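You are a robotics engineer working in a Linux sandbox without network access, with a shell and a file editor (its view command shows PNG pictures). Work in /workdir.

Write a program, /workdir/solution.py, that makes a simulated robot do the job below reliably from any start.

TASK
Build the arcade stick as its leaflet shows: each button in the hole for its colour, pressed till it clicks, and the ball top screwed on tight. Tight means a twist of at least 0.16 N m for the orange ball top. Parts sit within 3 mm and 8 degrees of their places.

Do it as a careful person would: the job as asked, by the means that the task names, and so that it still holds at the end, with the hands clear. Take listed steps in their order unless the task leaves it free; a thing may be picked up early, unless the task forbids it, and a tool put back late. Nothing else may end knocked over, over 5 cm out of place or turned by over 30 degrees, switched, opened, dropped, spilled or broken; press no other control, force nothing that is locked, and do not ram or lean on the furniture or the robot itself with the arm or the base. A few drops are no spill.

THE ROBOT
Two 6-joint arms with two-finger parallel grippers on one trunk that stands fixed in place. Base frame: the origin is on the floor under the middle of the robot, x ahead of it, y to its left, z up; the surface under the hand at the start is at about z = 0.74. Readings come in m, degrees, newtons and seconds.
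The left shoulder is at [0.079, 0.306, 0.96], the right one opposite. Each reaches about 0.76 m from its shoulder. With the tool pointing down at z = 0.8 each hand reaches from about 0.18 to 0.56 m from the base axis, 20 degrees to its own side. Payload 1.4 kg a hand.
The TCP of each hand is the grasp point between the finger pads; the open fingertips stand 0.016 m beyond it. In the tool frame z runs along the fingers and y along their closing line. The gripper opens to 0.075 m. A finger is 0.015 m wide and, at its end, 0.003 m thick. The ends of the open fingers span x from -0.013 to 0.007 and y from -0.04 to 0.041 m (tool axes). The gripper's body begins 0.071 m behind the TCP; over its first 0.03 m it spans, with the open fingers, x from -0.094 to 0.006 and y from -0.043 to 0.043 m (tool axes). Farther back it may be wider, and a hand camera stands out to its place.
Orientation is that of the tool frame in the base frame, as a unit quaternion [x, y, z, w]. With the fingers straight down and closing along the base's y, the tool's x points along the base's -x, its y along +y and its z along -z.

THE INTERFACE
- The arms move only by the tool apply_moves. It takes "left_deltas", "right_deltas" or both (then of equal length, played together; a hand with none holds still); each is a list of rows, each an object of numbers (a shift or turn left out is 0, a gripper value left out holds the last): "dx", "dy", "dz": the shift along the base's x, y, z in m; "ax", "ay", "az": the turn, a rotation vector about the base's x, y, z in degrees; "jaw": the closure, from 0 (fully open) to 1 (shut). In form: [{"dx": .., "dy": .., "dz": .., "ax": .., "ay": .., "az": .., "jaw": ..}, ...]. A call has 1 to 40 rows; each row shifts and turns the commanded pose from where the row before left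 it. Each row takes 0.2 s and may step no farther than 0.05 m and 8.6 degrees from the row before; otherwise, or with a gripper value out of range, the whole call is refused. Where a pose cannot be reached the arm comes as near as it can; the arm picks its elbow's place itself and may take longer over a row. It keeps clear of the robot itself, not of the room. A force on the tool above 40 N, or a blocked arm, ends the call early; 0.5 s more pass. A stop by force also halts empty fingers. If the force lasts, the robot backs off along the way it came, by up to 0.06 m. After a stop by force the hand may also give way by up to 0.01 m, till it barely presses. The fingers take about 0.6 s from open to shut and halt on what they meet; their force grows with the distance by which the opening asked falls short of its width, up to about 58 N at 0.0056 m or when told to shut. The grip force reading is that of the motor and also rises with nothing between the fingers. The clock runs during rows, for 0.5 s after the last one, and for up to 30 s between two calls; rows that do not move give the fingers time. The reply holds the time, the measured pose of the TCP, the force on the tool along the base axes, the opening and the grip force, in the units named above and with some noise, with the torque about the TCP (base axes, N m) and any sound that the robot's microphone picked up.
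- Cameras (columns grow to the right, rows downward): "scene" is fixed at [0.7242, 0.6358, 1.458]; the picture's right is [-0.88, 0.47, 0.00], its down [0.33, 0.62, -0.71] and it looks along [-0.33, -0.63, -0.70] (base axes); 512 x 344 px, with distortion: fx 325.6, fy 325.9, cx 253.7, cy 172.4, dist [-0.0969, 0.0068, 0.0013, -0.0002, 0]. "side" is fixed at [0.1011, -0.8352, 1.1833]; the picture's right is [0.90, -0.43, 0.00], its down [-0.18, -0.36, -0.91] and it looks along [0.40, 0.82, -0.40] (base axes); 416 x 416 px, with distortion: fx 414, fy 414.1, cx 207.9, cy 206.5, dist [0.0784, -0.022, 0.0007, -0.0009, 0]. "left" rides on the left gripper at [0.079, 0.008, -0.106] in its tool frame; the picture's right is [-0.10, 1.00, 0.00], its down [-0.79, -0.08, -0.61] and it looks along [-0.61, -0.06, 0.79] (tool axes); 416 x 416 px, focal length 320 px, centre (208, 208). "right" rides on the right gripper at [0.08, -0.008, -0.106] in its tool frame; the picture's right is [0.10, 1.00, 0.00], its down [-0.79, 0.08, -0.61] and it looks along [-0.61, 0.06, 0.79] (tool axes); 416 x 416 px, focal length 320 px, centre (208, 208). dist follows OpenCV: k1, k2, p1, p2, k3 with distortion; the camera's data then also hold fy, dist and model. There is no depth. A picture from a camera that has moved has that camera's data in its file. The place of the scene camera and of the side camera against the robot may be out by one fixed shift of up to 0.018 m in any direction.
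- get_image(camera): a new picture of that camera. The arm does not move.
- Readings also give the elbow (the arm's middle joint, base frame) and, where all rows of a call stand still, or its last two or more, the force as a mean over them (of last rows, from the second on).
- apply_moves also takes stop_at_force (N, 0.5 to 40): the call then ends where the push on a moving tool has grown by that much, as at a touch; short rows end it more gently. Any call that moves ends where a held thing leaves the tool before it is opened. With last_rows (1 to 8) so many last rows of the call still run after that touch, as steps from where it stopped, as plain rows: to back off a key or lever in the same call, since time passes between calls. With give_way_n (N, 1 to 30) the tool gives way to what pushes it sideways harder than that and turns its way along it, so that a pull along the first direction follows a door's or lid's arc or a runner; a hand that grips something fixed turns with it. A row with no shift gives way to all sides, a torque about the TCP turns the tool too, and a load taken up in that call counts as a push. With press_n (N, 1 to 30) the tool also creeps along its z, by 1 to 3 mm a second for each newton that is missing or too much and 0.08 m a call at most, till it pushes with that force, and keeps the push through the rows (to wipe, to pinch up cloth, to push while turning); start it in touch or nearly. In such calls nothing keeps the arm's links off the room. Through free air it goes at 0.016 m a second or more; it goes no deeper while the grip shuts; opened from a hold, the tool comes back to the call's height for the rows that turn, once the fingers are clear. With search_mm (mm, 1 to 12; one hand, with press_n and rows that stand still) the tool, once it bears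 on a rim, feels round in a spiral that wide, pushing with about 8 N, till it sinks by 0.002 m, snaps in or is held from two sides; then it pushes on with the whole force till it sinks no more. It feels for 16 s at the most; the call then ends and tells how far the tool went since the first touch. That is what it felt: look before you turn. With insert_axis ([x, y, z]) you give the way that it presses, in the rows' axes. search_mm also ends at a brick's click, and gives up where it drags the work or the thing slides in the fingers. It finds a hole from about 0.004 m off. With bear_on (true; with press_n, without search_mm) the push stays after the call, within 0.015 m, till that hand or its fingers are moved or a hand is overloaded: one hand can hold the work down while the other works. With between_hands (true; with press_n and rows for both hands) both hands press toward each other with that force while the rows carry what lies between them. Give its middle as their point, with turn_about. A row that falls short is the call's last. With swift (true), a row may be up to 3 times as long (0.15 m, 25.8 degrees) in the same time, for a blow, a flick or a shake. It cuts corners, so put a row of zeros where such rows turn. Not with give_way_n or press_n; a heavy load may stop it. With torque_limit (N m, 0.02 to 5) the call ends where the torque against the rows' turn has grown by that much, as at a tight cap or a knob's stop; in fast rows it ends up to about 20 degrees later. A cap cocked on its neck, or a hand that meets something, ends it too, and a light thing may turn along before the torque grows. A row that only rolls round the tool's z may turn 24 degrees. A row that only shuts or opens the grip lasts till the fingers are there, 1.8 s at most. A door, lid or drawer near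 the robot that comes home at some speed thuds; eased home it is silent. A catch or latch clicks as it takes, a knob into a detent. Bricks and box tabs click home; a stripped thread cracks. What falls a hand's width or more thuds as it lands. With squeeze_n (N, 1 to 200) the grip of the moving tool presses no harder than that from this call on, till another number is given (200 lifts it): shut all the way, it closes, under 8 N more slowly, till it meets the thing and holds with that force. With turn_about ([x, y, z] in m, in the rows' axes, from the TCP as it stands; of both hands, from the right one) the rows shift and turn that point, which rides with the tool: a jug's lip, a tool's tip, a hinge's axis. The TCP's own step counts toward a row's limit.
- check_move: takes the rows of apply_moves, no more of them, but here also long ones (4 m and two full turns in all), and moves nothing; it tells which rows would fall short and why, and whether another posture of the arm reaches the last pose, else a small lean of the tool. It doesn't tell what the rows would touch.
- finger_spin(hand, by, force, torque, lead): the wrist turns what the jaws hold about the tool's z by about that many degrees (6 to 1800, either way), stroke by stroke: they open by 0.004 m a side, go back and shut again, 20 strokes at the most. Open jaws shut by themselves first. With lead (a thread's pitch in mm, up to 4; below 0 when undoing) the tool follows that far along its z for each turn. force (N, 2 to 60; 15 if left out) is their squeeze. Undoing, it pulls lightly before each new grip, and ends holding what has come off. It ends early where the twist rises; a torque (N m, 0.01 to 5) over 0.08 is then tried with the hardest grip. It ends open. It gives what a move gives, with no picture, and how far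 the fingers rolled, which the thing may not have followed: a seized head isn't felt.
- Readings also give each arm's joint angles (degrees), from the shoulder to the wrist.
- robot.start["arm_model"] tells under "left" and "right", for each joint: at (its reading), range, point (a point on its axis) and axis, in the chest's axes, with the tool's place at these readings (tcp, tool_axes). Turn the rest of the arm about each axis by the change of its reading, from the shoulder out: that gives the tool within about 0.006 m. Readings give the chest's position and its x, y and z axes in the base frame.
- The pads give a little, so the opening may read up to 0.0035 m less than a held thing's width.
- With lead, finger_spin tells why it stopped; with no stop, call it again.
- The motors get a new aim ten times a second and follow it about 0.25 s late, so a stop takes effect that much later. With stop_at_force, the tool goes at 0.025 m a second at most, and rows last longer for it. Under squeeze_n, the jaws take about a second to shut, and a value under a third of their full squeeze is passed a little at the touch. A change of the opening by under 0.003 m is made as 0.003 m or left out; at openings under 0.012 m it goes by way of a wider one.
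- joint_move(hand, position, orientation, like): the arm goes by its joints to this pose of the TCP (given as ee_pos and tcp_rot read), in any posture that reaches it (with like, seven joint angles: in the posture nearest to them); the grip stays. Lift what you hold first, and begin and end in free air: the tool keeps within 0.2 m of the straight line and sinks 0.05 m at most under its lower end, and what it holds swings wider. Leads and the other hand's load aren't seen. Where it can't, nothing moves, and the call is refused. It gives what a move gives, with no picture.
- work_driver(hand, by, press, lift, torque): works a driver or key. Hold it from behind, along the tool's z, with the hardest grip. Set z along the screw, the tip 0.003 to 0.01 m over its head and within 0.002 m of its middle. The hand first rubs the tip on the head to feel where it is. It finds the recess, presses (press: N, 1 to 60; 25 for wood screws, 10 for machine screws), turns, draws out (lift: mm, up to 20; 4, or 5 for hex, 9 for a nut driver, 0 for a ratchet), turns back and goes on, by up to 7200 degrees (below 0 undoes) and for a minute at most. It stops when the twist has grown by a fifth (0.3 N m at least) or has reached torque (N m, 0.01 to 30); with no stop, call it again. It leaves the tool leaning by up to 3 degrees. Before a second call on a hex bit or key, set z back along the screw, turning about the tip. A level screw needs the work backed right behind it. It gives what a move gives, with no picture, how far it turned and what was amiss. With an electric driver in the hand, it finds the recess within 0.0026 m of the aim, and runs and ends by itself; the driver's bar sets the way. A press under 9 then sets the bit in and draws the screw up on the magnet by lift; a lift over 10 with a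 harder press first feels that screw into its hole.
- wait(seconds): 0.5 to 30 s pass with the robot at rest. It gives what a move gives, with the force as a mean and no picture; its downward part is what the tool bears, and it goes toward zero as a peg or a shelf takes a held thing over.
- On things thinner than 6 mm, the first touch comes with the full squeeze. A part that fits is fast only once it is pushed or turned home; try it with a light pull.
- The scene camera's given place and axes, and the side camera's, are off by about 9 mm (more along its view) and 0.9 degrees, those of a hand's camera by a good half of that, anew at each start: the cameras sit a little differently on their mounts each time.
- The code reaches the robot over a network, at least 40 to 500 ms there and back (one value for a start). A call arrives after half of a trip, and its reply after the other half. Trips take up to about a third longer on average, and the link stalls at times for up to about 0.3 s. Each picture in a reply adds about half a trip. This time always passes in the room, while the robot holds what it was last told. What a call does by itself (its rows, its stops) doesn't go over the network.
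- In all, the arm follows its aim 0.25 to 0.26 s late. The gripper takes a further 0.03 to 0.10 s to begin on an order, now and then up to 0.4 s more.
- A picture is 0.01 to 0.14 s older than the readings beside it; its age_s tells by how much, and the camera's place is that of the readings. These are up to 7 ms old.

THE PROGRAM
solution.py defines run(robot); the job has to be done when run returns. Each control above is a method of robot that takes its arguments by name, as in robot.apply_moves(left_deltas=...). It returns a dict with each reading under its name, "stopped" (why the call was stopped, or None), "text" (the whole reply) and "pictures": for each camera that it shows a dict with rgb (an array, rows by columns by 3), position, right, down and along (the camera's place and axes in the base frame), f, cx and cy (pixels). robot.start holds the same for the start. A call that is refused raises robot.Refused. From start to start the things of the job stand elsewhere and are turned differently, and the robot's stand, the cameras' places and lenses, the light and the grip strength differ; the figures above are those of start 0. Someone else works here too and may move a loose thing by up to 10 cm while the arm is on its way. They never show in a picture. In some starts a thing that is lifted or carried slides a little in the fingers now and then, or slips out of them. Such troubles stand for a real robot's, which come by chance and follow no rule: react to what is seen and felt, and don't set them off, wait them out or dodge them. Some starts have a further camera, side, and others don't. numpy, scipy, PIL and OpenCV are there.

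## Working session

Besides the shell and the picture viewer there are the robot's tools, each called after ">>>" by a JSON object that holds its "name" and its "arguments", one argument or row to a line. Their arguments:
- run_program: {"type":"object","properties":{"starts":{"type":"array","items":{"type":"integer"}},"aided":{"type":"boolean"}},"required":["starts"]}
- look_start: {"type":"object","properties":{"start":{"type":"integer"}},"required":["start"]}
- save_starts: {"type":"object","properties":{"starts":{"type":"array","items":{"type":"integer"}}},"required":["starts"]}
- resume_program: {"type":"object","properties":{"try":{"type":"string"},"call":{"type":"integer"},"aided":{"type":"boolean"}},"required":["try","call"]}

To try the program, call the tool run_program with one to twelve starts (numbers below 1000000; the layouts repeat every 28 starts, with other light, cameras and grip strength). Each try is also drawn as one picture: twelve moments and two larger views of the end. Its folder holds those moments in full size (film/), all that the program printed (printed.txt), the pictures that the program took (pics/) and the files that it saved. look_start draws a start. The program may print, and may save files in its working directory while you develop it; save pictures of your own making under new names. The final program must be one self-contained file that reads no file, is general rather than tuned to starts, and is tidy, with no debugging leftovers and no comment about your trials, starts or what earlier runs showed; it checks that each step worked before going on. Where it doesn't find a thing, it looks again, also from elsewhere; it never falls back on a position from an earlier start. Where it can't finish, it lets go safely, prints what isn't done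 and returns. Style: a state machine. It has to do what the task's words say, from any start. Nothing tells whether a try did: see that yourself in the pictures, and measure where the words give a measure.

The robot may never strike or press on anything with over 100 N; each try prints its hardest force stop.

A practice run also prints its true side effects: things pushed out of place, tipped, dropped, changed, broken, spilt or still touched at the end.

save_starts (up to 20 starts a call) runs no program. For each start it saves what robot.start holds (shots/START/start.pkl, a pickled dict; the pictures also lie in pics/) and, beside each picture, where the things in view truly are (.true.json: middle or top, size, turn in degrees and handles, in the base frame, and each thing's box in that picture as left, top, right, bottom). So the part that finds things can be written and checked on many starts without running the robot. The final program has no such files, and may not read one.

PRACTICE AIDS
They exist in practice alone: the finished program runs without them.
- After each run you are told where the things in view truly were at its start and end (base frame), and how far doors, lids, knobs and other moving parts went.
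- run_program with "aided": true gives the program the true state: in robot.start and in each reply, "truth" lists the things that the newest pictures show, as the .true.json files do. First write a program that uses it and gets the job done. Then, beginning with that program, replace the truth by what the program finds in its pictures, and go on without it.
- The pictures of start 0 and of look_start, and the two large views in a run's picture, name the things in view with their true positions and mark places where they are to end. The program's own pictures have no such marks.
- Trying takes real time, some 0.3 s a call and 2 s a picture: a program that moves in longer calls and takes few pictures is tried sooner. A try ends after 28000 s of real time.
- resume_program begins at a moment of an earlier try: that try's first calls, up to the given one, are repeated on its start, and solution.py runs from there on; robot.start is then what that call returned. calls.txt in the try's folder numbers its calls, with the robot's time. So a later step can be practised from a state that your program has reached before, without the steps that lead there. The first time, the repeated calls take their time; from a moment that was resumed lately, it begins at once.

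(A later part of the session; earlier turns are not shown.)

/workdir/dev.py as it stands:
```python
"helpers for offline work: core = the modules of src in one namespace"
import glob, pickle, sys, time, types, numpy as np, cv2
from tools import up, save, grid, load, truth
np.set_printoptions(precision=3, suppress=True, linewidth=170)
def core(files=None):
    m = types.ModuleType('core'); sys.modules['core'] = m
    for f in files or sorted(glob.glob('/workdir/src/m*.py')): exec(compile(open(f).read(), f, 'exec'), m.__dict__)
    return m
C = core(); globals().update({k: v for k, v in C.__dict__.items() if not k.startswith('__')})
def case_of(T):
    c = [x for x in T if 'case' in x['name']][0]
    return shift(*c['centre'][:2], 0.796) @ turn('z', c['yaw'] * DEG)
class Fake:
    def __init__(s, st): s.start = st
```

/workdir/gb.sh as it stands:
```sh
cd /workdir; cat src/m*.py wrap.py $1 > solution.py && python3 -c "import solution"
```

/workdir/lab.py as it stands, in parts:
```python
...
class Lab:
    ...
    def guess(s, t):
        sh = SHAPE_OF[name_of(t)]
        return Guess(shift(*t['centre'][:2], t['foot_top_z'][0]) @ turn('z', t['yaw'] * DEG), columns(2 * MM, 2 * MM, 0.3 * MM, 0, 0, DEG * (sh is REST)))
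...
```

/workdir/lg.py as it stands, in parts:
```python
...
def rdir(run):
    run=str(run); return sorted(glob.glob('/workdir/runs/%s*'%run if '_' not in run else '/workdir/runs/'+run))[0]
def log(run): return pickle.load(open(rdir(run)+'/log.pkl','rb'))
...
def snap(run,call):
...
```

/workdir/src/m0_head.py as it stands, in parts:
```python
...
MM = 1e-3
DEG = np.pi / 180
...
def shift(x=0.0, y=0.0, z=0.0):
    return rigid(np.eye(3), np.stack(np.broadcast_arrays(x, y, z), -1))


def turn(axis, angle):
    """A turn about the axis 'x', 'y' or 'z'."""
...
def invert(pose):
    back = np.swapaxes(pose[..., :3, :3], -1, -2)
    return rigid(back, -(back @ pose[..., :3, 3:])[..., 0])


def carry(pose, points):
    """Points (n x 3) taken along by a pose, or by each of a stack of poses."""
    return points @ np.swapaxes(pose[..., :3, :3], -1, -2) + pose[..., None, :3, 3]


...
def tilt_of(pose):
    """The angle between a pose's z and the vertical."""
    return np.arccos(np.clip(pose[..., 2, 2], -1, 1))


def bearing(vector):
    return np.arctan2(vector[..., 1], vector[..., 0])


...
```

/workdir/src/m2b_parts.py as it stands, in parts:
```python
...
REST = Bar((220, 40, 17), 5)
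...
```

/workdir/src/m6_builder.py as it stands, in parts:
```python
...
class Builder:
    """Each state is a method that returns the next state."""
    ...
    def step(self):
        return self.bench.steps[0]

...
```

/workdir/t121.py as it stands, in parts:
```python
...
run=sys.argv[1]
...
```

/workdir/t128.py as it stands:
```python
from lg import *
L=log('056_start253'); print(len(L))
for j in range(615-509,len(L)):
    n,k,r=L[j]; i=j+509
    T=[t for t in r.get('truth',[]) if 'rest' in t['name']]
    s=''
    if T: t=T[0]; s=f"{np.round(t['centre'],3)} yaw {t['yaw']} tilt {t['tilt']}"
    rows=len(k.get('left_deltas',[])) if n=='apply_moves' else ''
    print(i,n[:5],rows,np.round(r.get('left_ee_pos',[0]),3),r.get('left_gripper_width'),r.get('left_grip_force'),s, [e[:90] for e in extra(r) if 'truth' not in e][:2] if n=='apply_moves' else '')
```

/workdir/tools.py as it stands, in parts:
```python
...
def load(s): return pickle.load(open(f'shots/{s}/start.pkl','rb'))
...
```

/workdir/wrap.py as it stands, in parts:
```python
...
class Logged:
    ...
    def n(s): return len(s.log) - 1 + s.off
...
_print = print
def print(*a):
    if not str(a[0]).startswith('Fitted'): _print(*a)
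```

```bash
cd /workdir && grep -v colour runs/058_start253/trace.txt; sed -i "s/056_start253/058_start253/; s/615-509/0/; s/j+509/j+642/" t128.py; python3 t128.py | awk '{k=$0; sub(/^[0-9]+ [a-z_]+ +[0-9]* +\[[^]]*\] [^ ]+ [^ ]+ /,"",k); if (k!=last) print; last=k}' | cut -c1-190 | head -70
```

```text
642-646 bring 3s  SETBACK the palm rest has slipped out
646-649 recover 1s  
649-651 reassess 1s  
651-659 search 8s -0.01/0.2 0.44/7.1 0.45/3.6 0.47/3.4 0.42/0.9 0.58/4.0 
659-659 choose 0s  === palm rest 
659-659 plan 0s  right cost 5.2 lean 7 direct
659-661 pick 1s 0.15/1.5 SETBACK the palm rest is not where it was seen
661-664 recover 1s  
664-666 reassess 1s  
666-682 search 16s 0.34/1.0 0.38/2.9 0.38/3.2 0.40/5.6 0.22/4.3 0.23/4.2 
682-740 look_around 29s  
740-745 find_case 4s  
745-758 calibrate 11s  
758-758 choose 0s  === palm rest 
758-764 study 6s 0.55/0.2 0.89/1.3 
764-764 plan 4s  left cost 14.1 lean 20 direct
764-773 pick 6s 0.68/1.2 0.67/2.2 0.69/1.3 
773-783 bring 13s 0.66/1.5 0.66/0.8 0.66/0.8 
783-788 inspect 5s 0.65/3.3 0.74/2.3 0.69/2.3 0.67/3.4 
788-792 finish 2s  
153
642 start  [0.428 0.231 0.931] 0.0 41.0 [0.396 0.24  0.748] yaw 43.0 tilt 0 
643 apply 40 [ 0.384 -0.082  0.893] 0.0 40.7 [0.396 0.24  0.748] yaw 43.0 tilt 0 []
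646 get_i  [0] None None [0.396 0.24  0.748] yaw 43.0 tilt 0 
647 apply 1 [ 0.406 -0.109  0.842] 0.0 40.8 [0.396 0.24  0.748] yaw 43.0 tilt 0 []
651 get_i  [0] None None [0.396 0.24  0.748] yaw 43.0 tilt 0 
653 apply 37 [0.18  0.51  1.003] 0.0751 0.0 [0.396 0.24  0.748] yaw 43.0 tilt 0 []
655 get_i  [0] None None [0.396 0.24  0.748] yaw 43.0 tilt 0 
656 apply 0 [0.179 0.51  1.003] 0.0751 0.0 [0.396 0.24  0.748] yaw 43.0 tilt 0 []
657 get_i  [0] None None [0.396 0.24  0.748] yaw 43.0 tilt 0 
658 apply 0 [0.179 0.51  1.003] 0.0751 0.0 [0.396 0.24  0.748] yaw 43.0 tilt 0 []
659 get_i  [0] None None [0.396 0.24  0.748] yaw 43.0 tilt 0 
660 apply 0 [0.179 0.51  1.003] 0.0751 0.0 [0.396 0.24  0.748] yaw 43.0 tilt 0 []
661 get_i  [0] None None [0.396 0.24  0.748] yaw 43.0 tilt 0 
662 apply 0 [0.179 0.51  1.003] 0.0751 0.2 [0.396 0.24  0.748] yaw 43.0 tilt 0 []
666 get_i  [0] None None [0.396 0.24  0.748] yaw 43.0 tilt 0 
668 apply 0 [0.179 0.51  1.003] 0.0751 0.1 [0.396 0.24  0.748] yaw 43.0 tilt 0 []
669 get_i  [0] None None [0.396 0.24  0.748] yaw 43.0 tilt 0 
670 apply 0 [0.179 0.51  1.003] 0.0751 0.1 [0.396 0.24  0.748] yaw 43.0 tilt 0 []
671 get_i  [0] None None [0.396 0.24  0.748] yaw 43.0 tilt 0 
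672 apply 0 [0.179 0.51  1.003] 0.0751 0.0 [0.396 0.24  0.748] yaw 43.0 tilt 0 []
673 get_i  [0] None None [0.396 0.24  0.748] yaw 43.0 tilt 0 
674 apply 0 [0.179 0.51  1.003] 0.0751 0.0 [0.396 0.24  0.748] yaw 43.0 tilt 0 []
675 get_i  [0] None None [0.396 0.24  0.748] yaw 43.0 tilt 0 
676 apply 0 [0.179 0.51  1.003] 0.0751 0.1 [0.396 0.24  0.748] yaw 43.0 tilt 0 []
677 get_i  [0] None None [0.396 0.24  0.748] yaw 43.0 tilt 0 
678 apply 0 [0.179 0.51  1.003] 0.0751 0.1 [0.396 0.24  0.748] yaw 43.0 tilt 0 []
680 get_i  [0] None None [0.396 0.24  0.748] yaw 43.0 tilt 0 
681 apply 0 [0.179 0.51  1.003] 0.0751 0.0 [0.396 0.24  0.748] yaw 43.0 tilt 0 []
682 get_i  [0] None None [0.396 0.24  0.748] yaw 43.0 tilt 0 
683 apply 0 [0.179 0.51  1.003] 0.0751 0.0 [0.396 0.24  0.748] yaw 43.0 tilt 0 []
685 get_i  [0] None None [0.396 0.24  0.748] yaw 43.0 tilt 0 
686 apply 0 [0.178 0.51  1.003] 0.0751 0.0 [0.396 0.24  0.748] yaw 43.0 tilt 0 []
687 get_i  [0] None None [0.396 0.24  0.748] yaw 43.0 tilt 0 
688 apply 0 [0.178 0.51  1.003] 0.0751 0.0 [0.396 0.24  0.748] yaw 43.0 tilt 0 []
689 get_i  [0] None None [0.396 0.24  0.748] yaw 43.0 tilt 0 
690 apply 0 [0.178 0.51  1.003] 0.0751 0.0 [0.396 0.24  0.748] yaw 43.0 tilt 0 []
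691 get_i  [0] None None [0.396 0.24  0.748] yaw 43.0 tilt 0 
692 apply 0 [0.178 0.51  1.003] 0.0751 0.1 [0.396 0.24  0.748] yaw 43.0 tilt 0 []
693 get_i  [0] None None [0.396 0.24  0.748] yaw 43.0 tilt 0 
694 apply 0 [0.178 0.51  1.003] 0.0751 0.0 [0.396 0.24  0.748] yaw 43.0 tilt 0 []
695 get_i  [0] None None [0.396 0.24  0.748] yaw 43.0 tilt 0 
696 apply 0 [0.178 0.51  1.003] 0.0751 0.0 [0.396 0.24  0.748] yaw 43.0 tilt 0 []
697 get_i  [0] None None [0.396 0.24  0.748] yaw 43.0 tilt 0 
698 apply 0 [0.178 0.51  1.003] 0.0751 0.1 [0.396 0.24  0.748] yaw 43.0 tilt 0 []
699 get_i  [0] None None [0.396 0.24  0.748] yaw 43.0 tilt 0 
700 apply 0 [0.178 0.51  1.003] 0.0751 0.1 [0.396 0.24  0.748] yaw 43.0 tilt 0 []
701 get_i  [0] None None [0.396 0.24  0.748] yaw 43.0 tilt 0 
702 apply 0 [0.178 0.51  1.003] 0.0751 0.1 [0.396 0.24  0.748] yaw 43.0 tilt 0 []
703 get_i  [0] None None [0.396 0.24  0.748] yaw 43.0 tilt 0 
704 apply 0 [0.178 0.51  1.003] 0.0751 0.0 [0.396 0.24  0.748] yaw 43.0 tilt 0 []
705 get_i  [0] None None [0.396 0.24  0.748] yaw 43.0 tilt 0 
706 apply 0 [0.178 0.51  1.003] 0.0751 0.1 [0.396 0.24  0.748] yaw 43.0 tilt 0 []
707 get_i  [0] None None [0.396 0.24  0.748] yaw 43.0 tilt 0 
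708 apply 0 [0.178 0.51  1.003] 0.0751 0.0 [0.396 0.24  0.748] yaw 43.0 tilt 0 []
709 get_i  [0] None None [0.396 0.24  0.748] yaw 43.0 tilt 0 
710 apply 0 [0.178 0.51  1.003] 0.0751 0.0 [0.396 0.24  0.748] yaw 43.0 tilt 0 []
711 get_i  [0] None None [0.396 0.24  0.748] yaw 43.0 tilt 0 
712 apply 0 [0.178 0.51  1.003] 0.0751 0.0 [0.396 0.24  0.748] yaw 43.0 tilt 0 []
714 get_i  [0] None None [0.396 0.24  0.748] yaw 43.0 tilt 0 
715 apply 9 [0.111 0.544 0.954] 0.0751 0.1 [0.396 0.24  0.748] yaw 43.0 tilt 0 []
716 get_i  [0] None None [0.396 0.24  0.748] yaw 43.0 tilt 0 
717 apply 9 [0.243 0.469 0.952] 0.0751 0.2 [0.396 0.24  0.748] yaw 43.0 tilt 0 []
718 get_i  [0] None None [0.396 0.24  0.748] yaw 43.0 tilt 0 
719 apply 9 [0.307 0.332 0.95 ] 0.0751 0.1 [0.396 0.24  0.748] yaw 43.0 tilt 0 []
720 get_i  [0] None None [0.396 0.24  0.748] yaw 43.0 tilt 0 
721 apply 9 [0.281 0.181 0.951] 0.0751 0.1 [0.396 0.24  0.748] yaw 43.0 tilt 0 []
722 get_i  [0] None None [0.396 0.24  0.748] yaw 43.0 tilt 0 
723 apply 9 [0.246 0.144 1.032] 0.0751 0.0 [0.396 0.24  0.748] yaw 43.0 tilt 0 []
724 get_i  [0] None None [0.396 0.24  0.748] yaw 43.0 tilt 0 
```

```bash
cd /workdir && cat > g6.py <<'E'
FL = {'done': 0}
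plan0 = Builder.plan
def plan1(b):
    if b.step.shape is REST and not FL['done']:
        FL['done'] = 1
        dx = (-70, 50, -30, 75, 20, -50)[int(abs(ROBOT.start['left_ee_pos'][0]) * 1e4) % 6]; _print('SHIFTED', dx, ROBOT.n())
        g = b.part.guess; g.pose = g.pose @ shift(x=dx * MM)
    return plan0(b)
Builder.plan = plan1
def main(R):
    b = Builder(R); b.run(); return b
E
sh gb.sh g6.py
```

```text
(no output)
```

>>> {"name": "run_program", "arguments": {
  "starts": [265,266,267,268,269,270],
  "aided": true
}}

```text
start 265: the program ran to its end; ended at 2417 s after 1043 calls; force stops 0; side effects: none; picture: runs/059_start265/film.png
truly, at the start (base frame, m): grey arcade stick case middle [0.472, -0.093, 0.789], turned 4.0 degrees; black shaft cover middle [0.729, 0.115, 0.755], turned -16.0 degrees; white dust washer middle [0.633, 0.125, 0.755], turned -90.0 degrees; wooden palm rest middle [0.4, 0.278, 0.748], turned -30.0 degrees; red arcade button middle [0.539, -0.372, 0.756], turned 5.0 degrees; yellow arcade button middle [0.313, 0.086, 0.756], turned 127.0 degrees; green arcade button middle [0.313, -0.297, 0.756], turned 116.0 degrees; blue arcade button middle [0.628, -0.362, 0.756], turned 119.0 degrees; green arcade button middle [0.679, -0.193, 0.756], turned -56.0 degrees; blue arcade button middle [0.379, -0.258, 0.756], turned 56.0 degrees; red arcade button middle [0.387, -0.481, 0.756], turned -31.0 degrees; yellow arcade button middle [0.673, 0.003, 0.756], turned 164.0 degrees; small white arcade button middle [0.308, -0.362, 0.756], turned -108.0 degrees; orange ball top middle [0.733, 0.195, 0.756], turned 14.0 degrees; black pickup middle [0.48, -0.59, 0.757], turned -90.0 degrees
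truly, at the end (base frame, m): grey arcade stick case middle [0.437, -0.103, 0.789], turned 7.0 degrees; black shaft cover middle [0.341, -0.1, 0.811], turned -54.0 degrees; white dust washer middle [0.341, -0.1, 0.797], turned -146.0 degrees; wooden palm rest middle [0.446, -0.175, 0.804], turned 7.0 degrees; red arcade button middle [0.429, -0.081, 0.791], turned 32.0 degrees; yellow arcade button middle [0.556, -0.104, 0.791], turned 163.0 degrees; green arcade button middle [0.434, -0.123, 0.791], turned 168.0 degrees; blue arcade button middle [0.474, -0.106, 0.791], turned 177.0 degrees; green arcade button middle [0.509, -0.059, 0.791], turned -37.0 degrees; blue arcade button middle [0.551, -0.062, 0.791], turned -135.0 degrees; red arcade button middle [0.514, -0.101, 0.791], turned -40.0 degrees; yellow arcade button middle [0.469, -0.065, 0.791], turned -180.0 degrees; small white arcade button middle [0.303, -0.042, 0.791], turned -45.0 degrees; small purple arcade button middle [0.368, -0.034, 0.791], turned -49.0 degrees; orange ball top middle [0.341, -0.099, 0.845], turned -27.0 degrees; black pickup middle [0.48, -0.59, 0.757], turned -90.0 degrees
Setback: the yellow button is not where it was seen.
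SHIFTED 75 612
Setback: the palm rest is not in its seat.
Setback: the palm rest is not in its seat.
Setback: the palm rest is out of reach.
Setback: the palm rest is not in its seat.
Setback: the palm rest is out of reach.
Setback: the palm rest is out of reach.
Setback: the palm rest is not where it was seen.
The arcade stick is built.
calls 1041 clock 2417 real 968 MB [230] setbacks {3: 1, 13: 7} off: []; worst of the rest 1.5 [[-27.0], [-27.0], [-27.0]]

start 266: the program ran to its end; ended at 2055 s after 819 calls; force stops 0; side effects: none; picture: runs/059_start266/film.png
truly, at the start (base frame, m): grey arcade stick case middle [0.465, -0.13, 0.789], turned -90.0 degrees; black shaft cover middle [0.493, 0.15, 0.747], turned 58.0 degrees; white dust washer middle [0.593, 0.122, 0.755], turned -119.0 degrees; wooden palm rest middle [0.364, 0.29, 0.748], turned 3.0 degrees; red arcade button middle [0.376, -0.419, 0.756], turned -106.0 degrees; yellow arcade button middle [0.414, 0.091, 0.756], turned -102.0 degrees; green arcade button middle [0.623, -0.425, 0.756], turned -7.0 degrees; blue arcade button middle [0.62, -0.09, 0.756], turned -170.0 degrees; green arcade button middle [0.263, 0.039, 0.756], turned 173.0 degrees; blue arcade button middle [0.607, -0.169, 0.756], turned 178.0 degrees; red arcade button middle [0.566, -0.34, 0.756], turned -65.0 degrees; yellow arcade button middle [0.397, 0.176, 0.756], turned -99.0 degrees; small white arcade button middle [0.625, -0.284, 0.756], turned -31.0 degrees; small purple arcade button middle [0.243, -0.029, 0.756], turned -38.0 degrees; orange ball top middle [0.264, -0.094, 0.756], turned -80.0 degrees; lever parts board middle [0.569, 0.136, 0.747], turned -119.0 degrees
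truly, at the end (base frame, m): grey arcade stick case middle [0.465, -0.13, 0.789], turned -90.0 degrees; black shaft cover middle [0.48, -0.034, 0.811], turned 29.0 degrees; white dust washer middle [0.479, -0.034, 0.797], turned -129.0 degrees; wooden palm rest middle [0.39, -0.13, 0.804], turned -90.0 degrees; red arcade button middle [0.457, -0.207, 0.791], turned -38.0 degrees; yellow arcade button middle [0.499, -0.166, 0.791], turned 69.0 degrees; green arcade button middle [0.499, -0.207, 0.791], turned 33.0 degrees; blue arcade button middle [0.457, -0.166, 0.791], turned 150.0 degrees; green arcade button middle [0.445, -0.125, 0.791], turned 137.0 degrees; blue arcade button middle [0.491, -0.248, 0.791], turned -163.0 degrees; red arcade button middle [0.487, -0.125, 0.791], turned 35.0 degrees; yellow arcade button middle [0.449, -0.248, 0.791], turned -116.0 degrees; small white arcade button middle [0.542, -0.005, 0.791], turned 0.0 degrees; small purple arcade button middle [0.542, -0.07, 0.791], turned 175.0 degrees; orange ball top middle [0.48, -0.035, 0.845], turned 170.0 degrees; black pickup middle [0.43, -0.59, 0.757], turned -90.0 degrees
SHIFTED 50 517
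Setback: the palm rest does not go in.
Setback: the palm rest does not go in.
Setback: the palm rest is not in its seat.
Setback: the palm rest does not go in.
Setback: the palm rest is not in its seat.
Setback: the right arm stopped in row 3 (right hand): the held thing left the tool; the commanded pose is now the measured one.
Setback: the fingers have missed the palm rest.
Setback: the fingers have missed the palm rest.
Setback: the hand does not get at the palm rest.
The arcade stick is built.
calls 817 clock 2054 real 875 MB [196] setbacks {13: 9} off: []; worst of the rest 1.4 [[169.0], [170.0]]

start 267: the program ran to its end; ended at 1458 s after 601 calls; force stops 0; side effects: none; picture: runs/059_start267/film.png
truly, at the start (base frame, m): grey arcade stick case middle [0.383, 0.25, 0.789], turned 41.0 degrees; black shaft cover middle [0.476, 0.467, 0.755], turned -16.0 degrees; white dust washer middle [0.422, 0.577, 0.755], turned -32.0 degrees; wooden palm rest middle [0.158, 0.725, 0.748], turned -142.0 degrees; red arcade button middle [0.509, 0.05, 0.756], turned -105.0 degrees; yellow arcade button middle [0.227, 0.488, 0.756], turned -9.0 degrees; green arcade button middle [0.611, 0.051, 0.756], turned -148.0 degrees; blue arcade button middle [0.6, 0.169, 0.756], turned -110.0 degrees; green arcade button middle [0.282, 0.371, 0.756], turned -44.0 degrees; blue arcade button middle [0.574, 0.001, 0.756], turned -9.0 degrees; red arcade button middle [0.541, 0.461, 0.756], turned -130.0 degrees; yellow arcade button middle [0.139, 0.509, 0.756], turned 63.0 degrees; small white arcade button middle [0.687, 0.295, 0.756], turned -118.0 degrees; small purple arcade button middle [0.29, 0.608, 0.756], turned 74.0 degrees; orange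 ball top middle [0.603, 0.343, 0.756], turned 67.0 degrees; lever parts board middle [0.407, 0.553, 0.747], turned -32.0 degrees
truly, at the end (base frame, m): grey arcade stick case middle [0.383, 0.25, 0.789], turned 41.0 degrees; black shaft cover middle [0.302, 0.198, 0.811], turned -59.0 degrees; white dust washer middle [0.301, 0.198, 0.797], turned -36.0 degrees; wooden palm rest middle [0.432, 0.194, 0.804], turned -139.0 degrees; red arcade button middle [0.365, 0.263, 0.791], turned 174.0 degrees; yellow arcade button middle [0.388, 0.299, 0.791], turned -79.0 degrees; green arcade button middle [0.393, 0.232, 0.791], turned -133.0 degrees; blue arcade button middle [0.455, 0.348, 0.791], turned -91.0 degrees; green arcade button middle [0.419, 0.326, 0.791], turned -71.0 degrees; blue arcade button middle [0.416, 0.268, 0.791], turned 17.0 degrees; red arcade button middle [0.446, 0.295, 0.791], turned 121.0 degrees; yellow arcade button middle [0.482, 0.316, 0.791], turned 21.0 degrees; small white arcade button middle [0.239, 0.225, 0.791], turned 172.0 degrees; small purple arcade button middle [0.287, 0.268, 0.791], turned -2.0 degrees; orange ball top middle [0.302, 0.198, 0.845], turned -79.0 degrees; lever parts board middle [0.407, 0.553, 0.747], turned -32.0 degrees
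Setback: the purple button is not where it was seen.
SHIFTED 20 513
Setback: the palm rest does not go in.
Setback: the palm rest does not go in.
The arcade stick is built.
calls 599 clock 1457 real 619 MB [194] setbacks {1: 1, 13: 2} off: []; worst of the rest 1.5 [[-79.0], [-79.0], [-79.0]]

start 268: the program ran to its end; ended at 1607 s after 588 calls; force stops 0; side effects: none; picture: runs/059_start268/film.png
truly, at the start (base frame, m): grey arcade stick case middle [0.504, 0.02, 0.789], turned 36.0 degrees; black shaft cover middle [0.697, 0.269, 0.755], turned -41.0 degrees; white dust washer middle [0.633, 0.275, 0.755], turned -90.0 degrees; wooden palm rest middle [0.669, 0.504, 0.748], turned -170.0 degrees; red arcade button middle [0.281, -0.307, 0.756], turned 15.0 degrees; yellow arcade button middle [0.607, 0.382, 0.756], turned 23.0 degrees; green arcade button middle [0.323, -0.217, 0.756], turned 153.0 degrees; blue arcade button middle [0.573, -0.281, 0.756], turned 16.0 degrees; green arcade button middle [0.288, 0.362, 0.756], turned 22.0 degrees; blue arcade button middle [0.442, -0.339, 0.756], turned 41.0 degrees; red arcade button middle [0.413, -0.251, 0.756], turned -64.0 degrees; yellow arcade button middle [0.266, 0.163, 0.756], turned 47.0 degrees; small white arcade button middle [0.505, -0.254, 0.756], turned 2.0 degrees; small purple arcade button middle [0.495, 0.391, 0.756], turned -101.0 degrees; orange ball top middle [0.47, 0.248, 0.756], turned 75.0 degrees; black pickup middle [0.48, -0.44, 0.757], turned -90.0 degrees
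truly, at the end (base frame, m): grey arcade stick case middle [0.504, 0.02, 0.789], turned 36.0 degrees; black shaft cover middle [0.418, -0.024, 0.811], turned -102.0 degrees; white dust washer middle [0.418, -0.024, 0.797], turned -129.0 degrees; wooden palm rest middle [0.547, -0.04, 0.804], turned -144.0 degrees; red arcade button middle [0.571, 0.059, 0.791], turned 72.0 degrees; yellow arcade button middle [0.609, 0.077, 0.791], turned -6.0 degrees; green arcade button middle [0.512, 0.001, 0.791], turned 48.0 degrees; blue arcade button middle [0.584, 0.111, 0.791], turned 52.0 degrees; green arcade button middle [0.546, 0.093, 0.791], turned -130.0 degrees; blue arcade button middle [0.538, 0.035, 0.791], turned 53.0 degrees; red arcade button middle [0.487, 0.035, 0.791], turned -35.0 degrees; yellow arcade button middle [0.513, 0.069, 0.791], turned -47.0 degrees; small white arcade button middle [0.358, 0.008, 0.791], turned 41.0 degrees; small purple arcade button middle [0.41, 0.047, 0.791], turned -149.0 degrees; orange ball top middle [0.419, -0.024, 0.845], turned -48.0 degrees; silver pickup middle [0.48, -0.515, 0.757], turned -90.0 degrees
SHIFTED 20 540
The arcade stick is built.
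calls 586 clock 1606 real 615 MB [194] setbacks {} off: []; worst of the rest 1.0 [[-48.0], [-47.0], [-48.0]]

start 269: the program ran to its end; ended at 1973 s after 765 calls; force stops 0; side effects: none; picture: runs/059_start269/film.png
truly, at the start (base frame, m): grey arcade stick case middle [0.44, -0.019, 0.789], turned -90.0 degrees; black shaft cover middle [0.452, 0.19, 0.755], turned -113.0 degrees; white dust washer middle [0.573, 0.211, 0.755], turned -90.0 degrees; wooden palm rest middle [0.589, 0.413, 0.748], turned 111.0 degrees; red arcade button middle [0.652, -0.11, 0.756], turned -116.0 degrees; yellow arcade button middle [0.242, 0.228, 0.756], turned 116.0 degrees; green arcade button middle [0.327, -0.284, 0.756], turned 23.0 degrees; blue arcade button middle [0.497, -0.252, 0.756], turned -27.0 degrees; green arcade button middle [0.251, 0.051, 0.756], turned -87.0 degrees; blue arcade button middle [0.585, -0.309, 0.756], turned 149.0 degrees; red arcade button middle [0.299, -0.201, 0.756], turned -21.0 degrees; yellow arcade button middle [0.398, 0.281, 0.756], turned -81.0 degrees; small white arcade button middle [0.385, -0.351, 0.756], turned -77.0 degrees; small purple arcade button middle [0.597, 0.065, 0.756], turned -141.0 degrees; orange ball top middle [0.66, -0.003, 0.756], turned 125.0 degrees; black pickup middle [0.43, -0.49, 0.757], turned -90.0 degrees
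truly, at the end (base frame, m): grey arcade stick case middle [0.44, -0.019, 0.789], turned -90.0 degrees; black shaft cover middle [0.455, 0.077, 0.811], turned -125.0 degrees; white dust washer middle [0.455, 0.078, 0.797], turned 59.0 degrees; wooden palm rest middle [0.365, 0.048, 0.811], turned 90.0 degrees; red arcade button middle [0.462, -0.014, 0.791], turned -100.0 degrees; yellow arcade button middle [0.424, -0.137, 0.791], turned 56.0 degrees; green arcade button middle [0.474, -0.096, 0.791], turned 86.0 degrees; blue arcade button middle [0.466, -0.137, 0.791], turned 0.0 degrees; green arcade button middle [0.42, -0.014, 0.791], turned -144.0 degrees; blue arcade button middle [0.432, -0.055, 0.791], turned -132.0 degrees; red arcade button middle [0.432, -0.096, 0.791], turned 56.0 degrees; yellow arcade button middle [0.474, -0.055, 0.791], turned -116.0 degrees; small white arcade button middle [0.517, 0.106, 0.791], turned -11.0 degrees; small purple arcade button middle [0.517, 0.041, 0.791], turned -146.0 degrees; orange ball top middle [0.455, 0.076, 0.845], turned 62.0 degrees; black pickup middle [0.43, -0.49, 0.757], turned -90.0 degrees
Setback: the white button is not where it was seen.
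SHIFTED -50 548
Setback: the palm rest does not go in.
Setback: the palm rest does not go in.
Setback: the palm rest is not in its seat.
Setback: the palm rest does not go in.
Setback: the palm rest does not go in.
Setback: the palm rest is not in its seat.
The arcade stick is built.
calls 763 clock 1972 real 853 MB [194] setbacks {0: 1, 13: 6} off: ['palm rest 67/3']; worst of the rest 2.0 [[62.0], [62.0], [62.0]]

start 270: the program ran to its end; ended at 1552 s after 650 calls; force stops 0; side effects: none; picture: runs/059_start270/film.png
truly, at the start (base frame, m): grey arcade stick case middle [0.368, 0.06, 0.789], turned 169.0 degrees; black shaft cover middle [0.664, 0.171, 0.755], turned -9.0 degrees; white dust washer middle [0.659, 0.339, 0.755], turned -92.0 degrees; wooden palm rest middle [0.43, 0.453, 0.748], turned -177.0 degrees; red arcade button middle [0.649, -0.193, 0.756], turned 28.0 degrees; yellow arcade button middle [0.195, 0.244, 0.756], turned 122.0 degrees; green arcade button middle [0.647, -0.113, 0.756], turned -53.0 degrees; blue arcade button middle [0.444, -0.221, 0.756], turned -118.0 degrees; green arcade button middle [0.483, 0.359, 0.756], turned 4.0 degrees; blue arcade button middle [0.52, 0.237, 0.756], turned -47.0 degrees; red arcade button middle [0.62, -0.041, 0.756], turned -165.0 degrees; yellow arcade button middle [0.592, 0.208, 0.756], turned 170.0 degrees; small white arcade button middle [0.342, -0.283, 0.756], turned 48.0 degrees; small purple arcade button middle [0.512, 0.529, 0.756], turned -23.0 degrees; orange ball top middle [0.353, 0.279, 0.756], turned 46.0 degrees; lever parts board middle [0.631, 0.34, 0.747], turned -92.0 degrees
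truly, at the end (base frame, m): grey arcade stick case middle [0.368, 0.06, 0.789], turned 169.0 degrees; black shaft cover middle [0.459, 0.027, 0.811], turned -119.0 degrees; white dust washer middle [0.459, 0.028, 0.797], turned -125.0 degrees; wooden palm rest middle [0.382, 0.132, 0.804], turned 169.0 degrees; red arcade button middle [0.294, 0.082, 0.791], turned 128.0 degrees; yellow arcade button middle [0.327, 0.033, 0.791], turned 105.0 degrees; green arcade button middle [0.377, 0.078, 0.791], turned -23.0 degrees; blue arcade button middle [0.335, 0.074, 0.791], turned -82.0 degrees; green arcade button middle [0.286, 0.041, 0.791], turned -55.0 degrees; blue arcade button middle [0.248, 0.056, 0.791], turned -79.0 degrees; red arcade button middle [0.369, 0.037, 0.791], turned -142.0 degrees; yellow arcade button middle [0.256, 0.098, 0.791], turned -114.0 degrees; small white arcade button middle [0.477, -0.04, 0.791], turned -179.0 degrees; small purple arcade button middle [0.413, -0.027, 0.791], turned -94.0 degrees; orange ball top middle [0.459, 0.027, 0.845], turned -88.0 degrees; silver pickup middle [0.43, -0.465, 0.757], turned -90.0 degrees
SHIFTED -70 543
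Setback: the palm rest does not go in.
Setback: the palm rest is not in its seat.
The arcade stick is built.
calls 648 clock 1552 real 659 MB [194] setbacks {13: 2} off: []; worst of the rest 1.4 [[-87.0], [-87.0], [-88.0]]
```

```bash
cd /workdir && for s in 269 266 265 270; do echo "== $s"; grep -v colour runs/059_start$s/trace.txt | awk '/=== palm rest/{p=1} p' | grep -v "choose\|recover\|reassess" | cut -c1-170; done
```

```text
== 269
543-548 study 3s 0.76/1.1 0.90/1.4 
548-548 plan 9s  left cost 29.1 lean 21 direct
548-557 pick 6s 0.55/3.6 0.55/3.9 0.55/1.7 
557-580 bring 50s 0.51/2.0 0.59/3.2 0.59/2.7 0.50/1.9 0.48/1.5 0.56/1.2 SETBACK the palm rest does not go in
581-603 bring 50s 0.51/2.0 0.55/3.2 0.57/1.8 0.49/2.2 0.53/3.3 0.56/1.5 SETBACK the palm rest does not go in
604-610 put_aside 8s 0.55/2.7 0.57/1.7 0.60/1.7 
612-612 plan 0s  left cost 6.4 lean 0 direct
612-621 pick 6s 0.76/1.1 0.61/2.4 0.57/4.4 
621-637 bring 28s 0.64/3.6 0.69/3.3 0.69/2.0 0.64/3.2 0.65/1.9 0.65/1.7 
637-645 inspect 7s 0.58/2.8 0.65/2.6 0.57/4.3 0.84/5.1 0.76/2.2 0.76/1.0 SETBACK the palm rest is not in its seat
650-650 plan 0s  right cost 4.0 lean 2 direct
650-665 pick 10s 0.85/4.5 0.79/3.5 0.83/2.8 0.70/3.2 0.75/1.7 
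665-687 bring 46s 0.72/2.3 0.76/2.4 0.76/2.0 0.73/2.3 0.76/2.5 0.77/2.7 SETBACK the palm rest does not go in
688-710 bring 47s 0.70/2.5 0.76/2.3 0.77/2.7 0.70/2.0 0.77/2.6 0.77/2.2 SETBACK the palm rest does not go in
711-717 put_aside 7s 0.72/4.0 0.72/1.6 0.72/0.8 
719-719 plan 0s  right cost 7.5 lean 0 direct
719-728 pick 5s 0.55/3.3 0.48/1.7 0.52/1.6 
728-744 bring 26s 0.68/1.0 0.68/0.6 0.68/0.5 0.60/0.9 0.66/1.5 0.66/0.7 
744-751 inspect 6s 0.25/1.0 0.50/4.3 0.60/1.2 0.69/1.0 0.21/1.2 0.40/5.0 SETBACK the palm rest is not in its seat
756-759 search 2s 0.58/1.8 0.59/1.5 0.54/3.0 0.69/1.6 
759-763 finish 3s  
== 266
510-517 study 6s 0.76/0.8 0.82/1.5 
517-517 plan 0s  left cost 10.9 lean 15 direct
517-526 pick 6s 0.53/2.5 0.46/1.1 0.41/1.2 
526-549 bring 49s 0.49/2.7 0.57/3.1 0.70/4.8 0.39/2.5 0.50/1.8 0.50/0.9 SETBACK the palm rest does not go in
550-572 bring 45s 0.48/2.8 0.49/1.1 0.48/1.5 0.54/2.9 0.58/1.6 0.52/1.4 SETBACK the palm rest does not go in
573-580 put_aside 9s 0.40/2.6 0.40/1.6 0.53/2.7 
583-583 plan 0s  left cost 11.7 lean 20 direct
583-593 pick 7s 0.45/1.5 0.42/1.7 0.45/0.7 
593-603 bring 15s 0.46/1.0 0.46/0.7 0.57/3.0 
603-612 inspect 9s 0.19/1.8 0.48/2.2 0.63/1.5 0.70/2.4 0.46/3.8 0.58/2.3 SETBACK the palm rest is not in its seat
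617-617 plan 0s  right cost 4.0 lean 1 direct
617-632 pick 8s 0.76/2.1 0.75/4.3 0.70/3.0 0.68/2.5 0.64/1.5 0.64/1.1 
632-654 bring 44s 0.68/2.2 0.73/1.4 0.73/0.7 0.65/1.5 0.71/2.0 0.71/1.8 SETBACK the palm rest does not go in
655-671 bring 28s 0.58/4.2 0.57/2.8 0.57/2.8 0.56/3.1 0.54/1.7 0.55/0.9 
671-678 inspect 6s 0.18/4.4 0.26/0.9 0.49/0.8 0.57/1.8 0.43/1.4 0.45/1.7 SETBACK the palm rest is not in its seat
683-683 plan 0s  right cost 6.0 lean 6 direct
683-692 pick 5s 0.60/7.4 0.60/3.5 0.59/1.4 SETBACK the right arm stopped in row 3 (right hand): the held thing left the tool; the commanded pose is now the measured one
698-713 search 16s 0.25/3.7 0.30/3.5 0.14/3.0 0.16/1.3 0.33/1.9 0.27/5.9 
713-717 study 5s 0.57/3.4 0.49/7.2 0.37/2.8 0.34/1.6 0.29/3.4 0.34/1.4 
717-717 plan 0s  right cost 7.6 lean 0 direct
717-725 pick 5s 0.70/3.8 0.76/3.0 0.65/1.9 SETBACK the fingers have missed the palm rest
730-745 search 17s 0.00/3.5 0.30/5.8 0.39/3.8 0.13/3.1 0.36/4.0 0.39/7.0 
745-749 study 5s 0.49/3.2 0.46/2.5 0.42/2.8 0.41/2.2 0.29/4.0 0.37/3.4 
749-749 plan 0s  right cost 8.2 lean 0 direct
749-757 pick 5s 0.69/1.7 0.79/1.5 0.69/0.9 SETBACK the fingers have missed the palm rest
762-778 search 19s 0.27/2.2 0.27/4.2 0.24/4.7 0.27/3.7 0.18/2.5 0.11/2.0 
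778-782 study 5s 0.51/2.5 0.33/4.8 0.44/3.4 0.31/2.5 0.37/2.7 0.19/3.2 
782-782 plan 0s  right cost 10.2 lean 9 direct
782-788 pick 5s 0.48/3.8 0.50/5.3 0.49/4.5 SETBACK the hand does not get at the palm rest
793-793 plan 0s  right cost 12.5 lean 10 direct
793-802 pick 5s 0.64/3.1 0.79/2.1 0.76/1.5 
802-812 bring 14s 0.74/1.3 0.77/1.2 0.77/1.1 
812-813 inspect 1s 0.72/1.0 0.72/1.8 
813-817 finish 2s  
== 265
606-612 study 5s 0.81/0.6 0.92/1.4 
612-612 plan 15s  left cost 17.9 lean 0 spot
612-621 pick 8s 0.55/1.7 0.46/3.4 0.43/1.0 
621-627 hand_over 6s 0.53/1.8 0.54/1.5 0.53/1.1 
627-627 plan 0s  right cost 6.4 lean 0 direct
627-638 pick 9s 0.36/0.8 0.37/0.9 0.36/2.5 
638-648 bring 14s 0.51/2.2 0.48/1.2 0.48/1.1 
648-656 inspect 6s 0.35/2.9 0.44/2.1 0.19/0.8 0.30/2.0 0.64/1.7 0.64/0.7 SETBACK the palm rest is not in its seat
661-669 search 6s 0.50/4.4 0.56/2.6 0.30/3.2 0.48/3.7 0.35/2.5 0.48/2.3 
669-669 plan 0s  right cost 4.3 lean 4 direct
669-678 pick 5s 0.34/0.8 0.35/0.5 0.42/1.6 
678-687 bring 10s 0.29/1.6 0.33/1.5 0.34/1.4 
687-695 inspect 6s 0.21/2.1 0.26/2.6 0.48/1.7 0.62/1.9 0.22/0.6 0.31/2.5 SETBACK the palm rest is not in its seat
700-717 search 18s 0.48/3.1 0.27/3.1 0.20/7.3 0.30/2.7 0.26/5.6 0.06/0.7 
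717-775 look_around 30s  
775-780 find_case 4s  
780-794 calibrate 11s  
794-799 study 6s 0.47/4.3 0.54/2.8 0.33/3.1 0.19/1.6 0.33/2.4 0.20/1.0 
799-799 plan 0s  SETBACK the palm rest is out of reach
806-814 search 6s 0.27/1.5 0.40/2.6 0.37/1.6 0.55/2.9 0.16/1.9 0.32/2.9 
814-814 plan 0s  right cost 7.0 lean 3 direct
814-828 pick 7s 0.53/2.6 0.48/2.3 0.49/3.7 0.41/2.5 0.50/1.9 
828-837 bring 10s 0.46/2.6 0.45/1.5 0.46/1.9 
837-845 inspect 6s 0.30/2.1 0.41/2.3 0.24/3.2 0.26/4.4 0.43/2.6 0.49/2.3 SETBACK the palm rest is not in its seat
850-867 search 15s 0.41/3.5 0.26/4.5 0.24/2.5 0.13/3.3 0.00/2.9 0.16/2.2 
867-925 look_around 27s  
925-930 find_case 4s  
930-944 calibrate 11s  
944-950 study 7s 0.55/4.3 0.47/2.3 0.36/2.5 0.24/1.6 0.33/0.8 0.14/1.6 
950-950 plan 0s  SETBACK the palm rest is out of reach
955-971 search 18s 0.21/0.8 0.32/3.9 0.03/1.5 0.31/2.1 0.02/0.8 0.20/1.2 
971-975 study 5s 0.57/3.7 0.50/4.5 0.37/2.3 0.30/1.7 0.36/1.1 0.34/2.3 
975-975 plan 0s  SETBACK the palm rest is out of reach
980-988 search 6s 0.34/2.8 0.45/3.1 0.26/3.6 0.48/5.9 0.60/2.4 0.65/2.7 
988-988 plan 0s  right cost 7.7 lean 5 direct
988-990 pick 2s 0.28/4.3 SETBACK the palm rest is not where it was seen
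995-1012 search 16s 0.25/2.6 0.15/4.1 0.15/2.2 0.43/4.8 0.17/1.7 -0.00/1.3 
1012-1016 study 4s 0.51/1.7 0.66/2.9 0.40/1.8 0.30/1.9 0.24/2.8 0.18/1.8 
1016-1016 plan 0s  right cost 6.8 lean 14 direct
1016-1027 pick 6s 0.71/1.1 0.68/1.1 0.61/1.6 0.60/1.7 
1027-1036 bring 10s 0.69/1.4 0.67/1.1 0.67/1.1 
1036-1037 inspect 1s 0.64/2.8 0.63/2.4 
1037-1041 finish 2s  
== 270
538-543 study 4s 0.91/0.7 0.80/0.3 
543-543 plan 0s  left cost 6.4 lean 0 direct
543-552 pick 5s 0.63/1.1 0.60/1.4 0.60/1.6 
552-574 bring 48s 0.55/1.4 0.61/2.8 0.60/2.4 0.57/3.8 0.58/2.5 0.57/2.5 SETBACK the palm rest does not go in
575-591 bring 24s 0.58/4.1 0.56/2.7 0.56/2.6 0.51/1.3 0.51/0.7 0.51/0.5 
591-598 inspect 5s 0.59/3.6 0.62/1.4 0.55/1.3 0.64/0.7 0.25/1.3 0.57/3.4 SETBACK the palm rest is not in its seat
603-619 search 21s 0.57/5.2 0.36/3.5 0.31/7.2 0.10/1.6 0.14/3.4 0.18/3.0 
619-623 study 6s 0.74/5.1 0.38/2.1 0.41/3.7 0.19/2.0 0.29/3.5 0.20/6.5 
623-623 plan 0s  left cost 4.2 lean 3 direct
623-634 pick 7s 0.73/0.8 0.83/0.9 0.86/1.0 0.86/1.3 
634-643 bring 11s 0.76/1.2 0.74/0.9 0.76/1.4 
643-644 inspect 1s 0.67/1.3 0.65/1.1 
644-648 finish 3s  
```

```bash
cd /workdir && cat > t135.py <<'E'
from lg import *
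run = sys.argv[1]; L = log(run); a = int(sys.argv[2]); last = None
S = pickle.load(open(rdir(run) + '/snaps.pkl', 'rb'))
c = [t for x in L[a:] for t in x[2].get('truth', []) if 'case' in t['name']][-1]; case = shift(*c['centre'][:2], 0.796) @ turn('z', c['yaw'] * DEG)
for k in sorted(k for k in S if k[1] == 'plan' and k[0] >= a):
    b = snap(run, k[0]); p = b.part.guess.pose; i = k[0]
    t = next(t for x in L[i::-1] for t in x[2].get('truth', []) if 'rest' in t['name'])
    mid = carry(p, REST.middle[None])[0]; d = (np.array(t['centre']) - mid) @ p[:3, :3]
    print(i, 'truth in case', (carry(invert(case), np.array([t['centre']]))[0] * 1e3).round(0), 'yaw', t['yaw'] - c['yaw'], 'tilt', t['tilt'], '| error', (d * 1e3).round(1), 'tilt %.0f' % (tilt_of(p) / DEG), 'dyaw %.0f' % ((bearing(p[:3, 0]) / DEG - t['yaw'] + 90) % 180 - 90))
E
for s in "265 600" "266 510" "269 540" "270 535"; do set -- $s; echo == $1; python3 t135.py 059_start$1 $2; done; python3 lg.py fits 059_start269 745 759
```

```text
== 265
612 truth in case [ 10. 383. -48.] yaw -37.0 tilt 0 | error [-74.9   1.5  -0.6] tilt 0 dyaw -1
627 truth in case [-26. 229. -48.] yaw 13.0 tilt 0 | error [-82.5   0.6  -0.5] tilt 0 dyaw -0
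669 truth in case [ 88. -72.  15.] yaw 0.0 tilt 6 | error [87.3  0.8  0.1] tilt 4 dyaw -1
799 truth in case [ 94. -73.  14.] yaw 0.0 tilt 6 | error [ 445.8 -109.   -22.8] tilt 172 dyaw 89
814 truth in case [ 94. -73.  14.] yaw 0.0 tilt 6 | error [93.2  1.5  4.7] tilt 3 dyaw -1
950 truth in case [ 94. -75.  14.] yaw 1.0 tilt 6 | error [ 433.2 -157.2  -61.5] tilt 180 dyaw 82
975 truth in case [ 94. -75.  14.] yaw 1.0 tilt 6 | error [ 440.2 -159.5  -61.5] tilt 180 dyaw 82
988 truth in case [ 94. -75.  14.] yaw 1.0 tilt 6 | error [92.8 -1.2  7.6] tilt 7 dyaw -1
1016 truth in case [ 94. -75.  14.] yaw 1.0 tilt 6 | error [ 0.9 -2.5 -0. ] tilt 6 dyaw -1
== 266
517 truth in case [-420. -101.  -48.] yaw 93.0 tilt 0 | error [-46.2  -0.9  -0.7] tilt 0 dyaw 1
583 truth in case [-348. -137.  -48.] yaw 70.0 tilt 0 | error [-46.3  -0.5  -0.5] tilt 0 dyaw 0
617 truth in case [-48. -76.  14.] yaw 0.0 tilt 3 | error [-47.1  -0.5   0.4] tilt 1 dyaw 1
683 truth in case [ 65. -75.  15.] yaw 180.0 tilt 3 | error [66.3 -1.4 -1.6] tilt 6 dyaw 0
717 truth in case [ 68. -64.  14.] yaw 180.0 tilt 16 | error [-3.   1.3  4.7] tilt 0 dyaw 0
749 truth in case [ 67. -64.  14.] yaw 180.0 tilt 16 | error [-3.5  1.   4.8] tilt 0 dyaw 0
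782 truth in case [ 68. -63.  14.] yaw 179.0 tilt 16 | error [  1.1 -24.5   6.4] tilt 8 dyaw 2
793 truth in case [ 68. -63.  14.] yaw 180.0 tilt 16 | error [-5.7 -8.6  5.3] tilt 8 dyaw 0
== 269
548 truth in case [-432.  149.  -48.] yaw 201.0 tilt 0 | error [47.4 -2.9 -0.8] tilt 0 dyaw 1
612 truth in case [-447.  -48.  -48.] yaw -70.0 tilt 0 | error [34.2  1.8 -0.5] tilt 0 dyaw 0
650 truth in case [-42. -76.  14.] yaw 180.0 tilt 3 | error [-42.2   0.8   1.8] tilt 2 dyaw -0
719 truth in case [261. 131. -48.] yaw 90.0 tilt 0 | error [-51.5   0.6  -0.5] tilt 0 dyaw 0
== 270
543 truth in case [  14. -398.  -48.] yaw -346.0 tilt 0 | error [71.9 -0.  -0.4] tilt 0 dyaw 0
623 truth in case [-66. -74.  15.] yaw 0.0 tilt 3 | error [ 1.3 -1.1  0. ] tilt 3 dyaw 0
```

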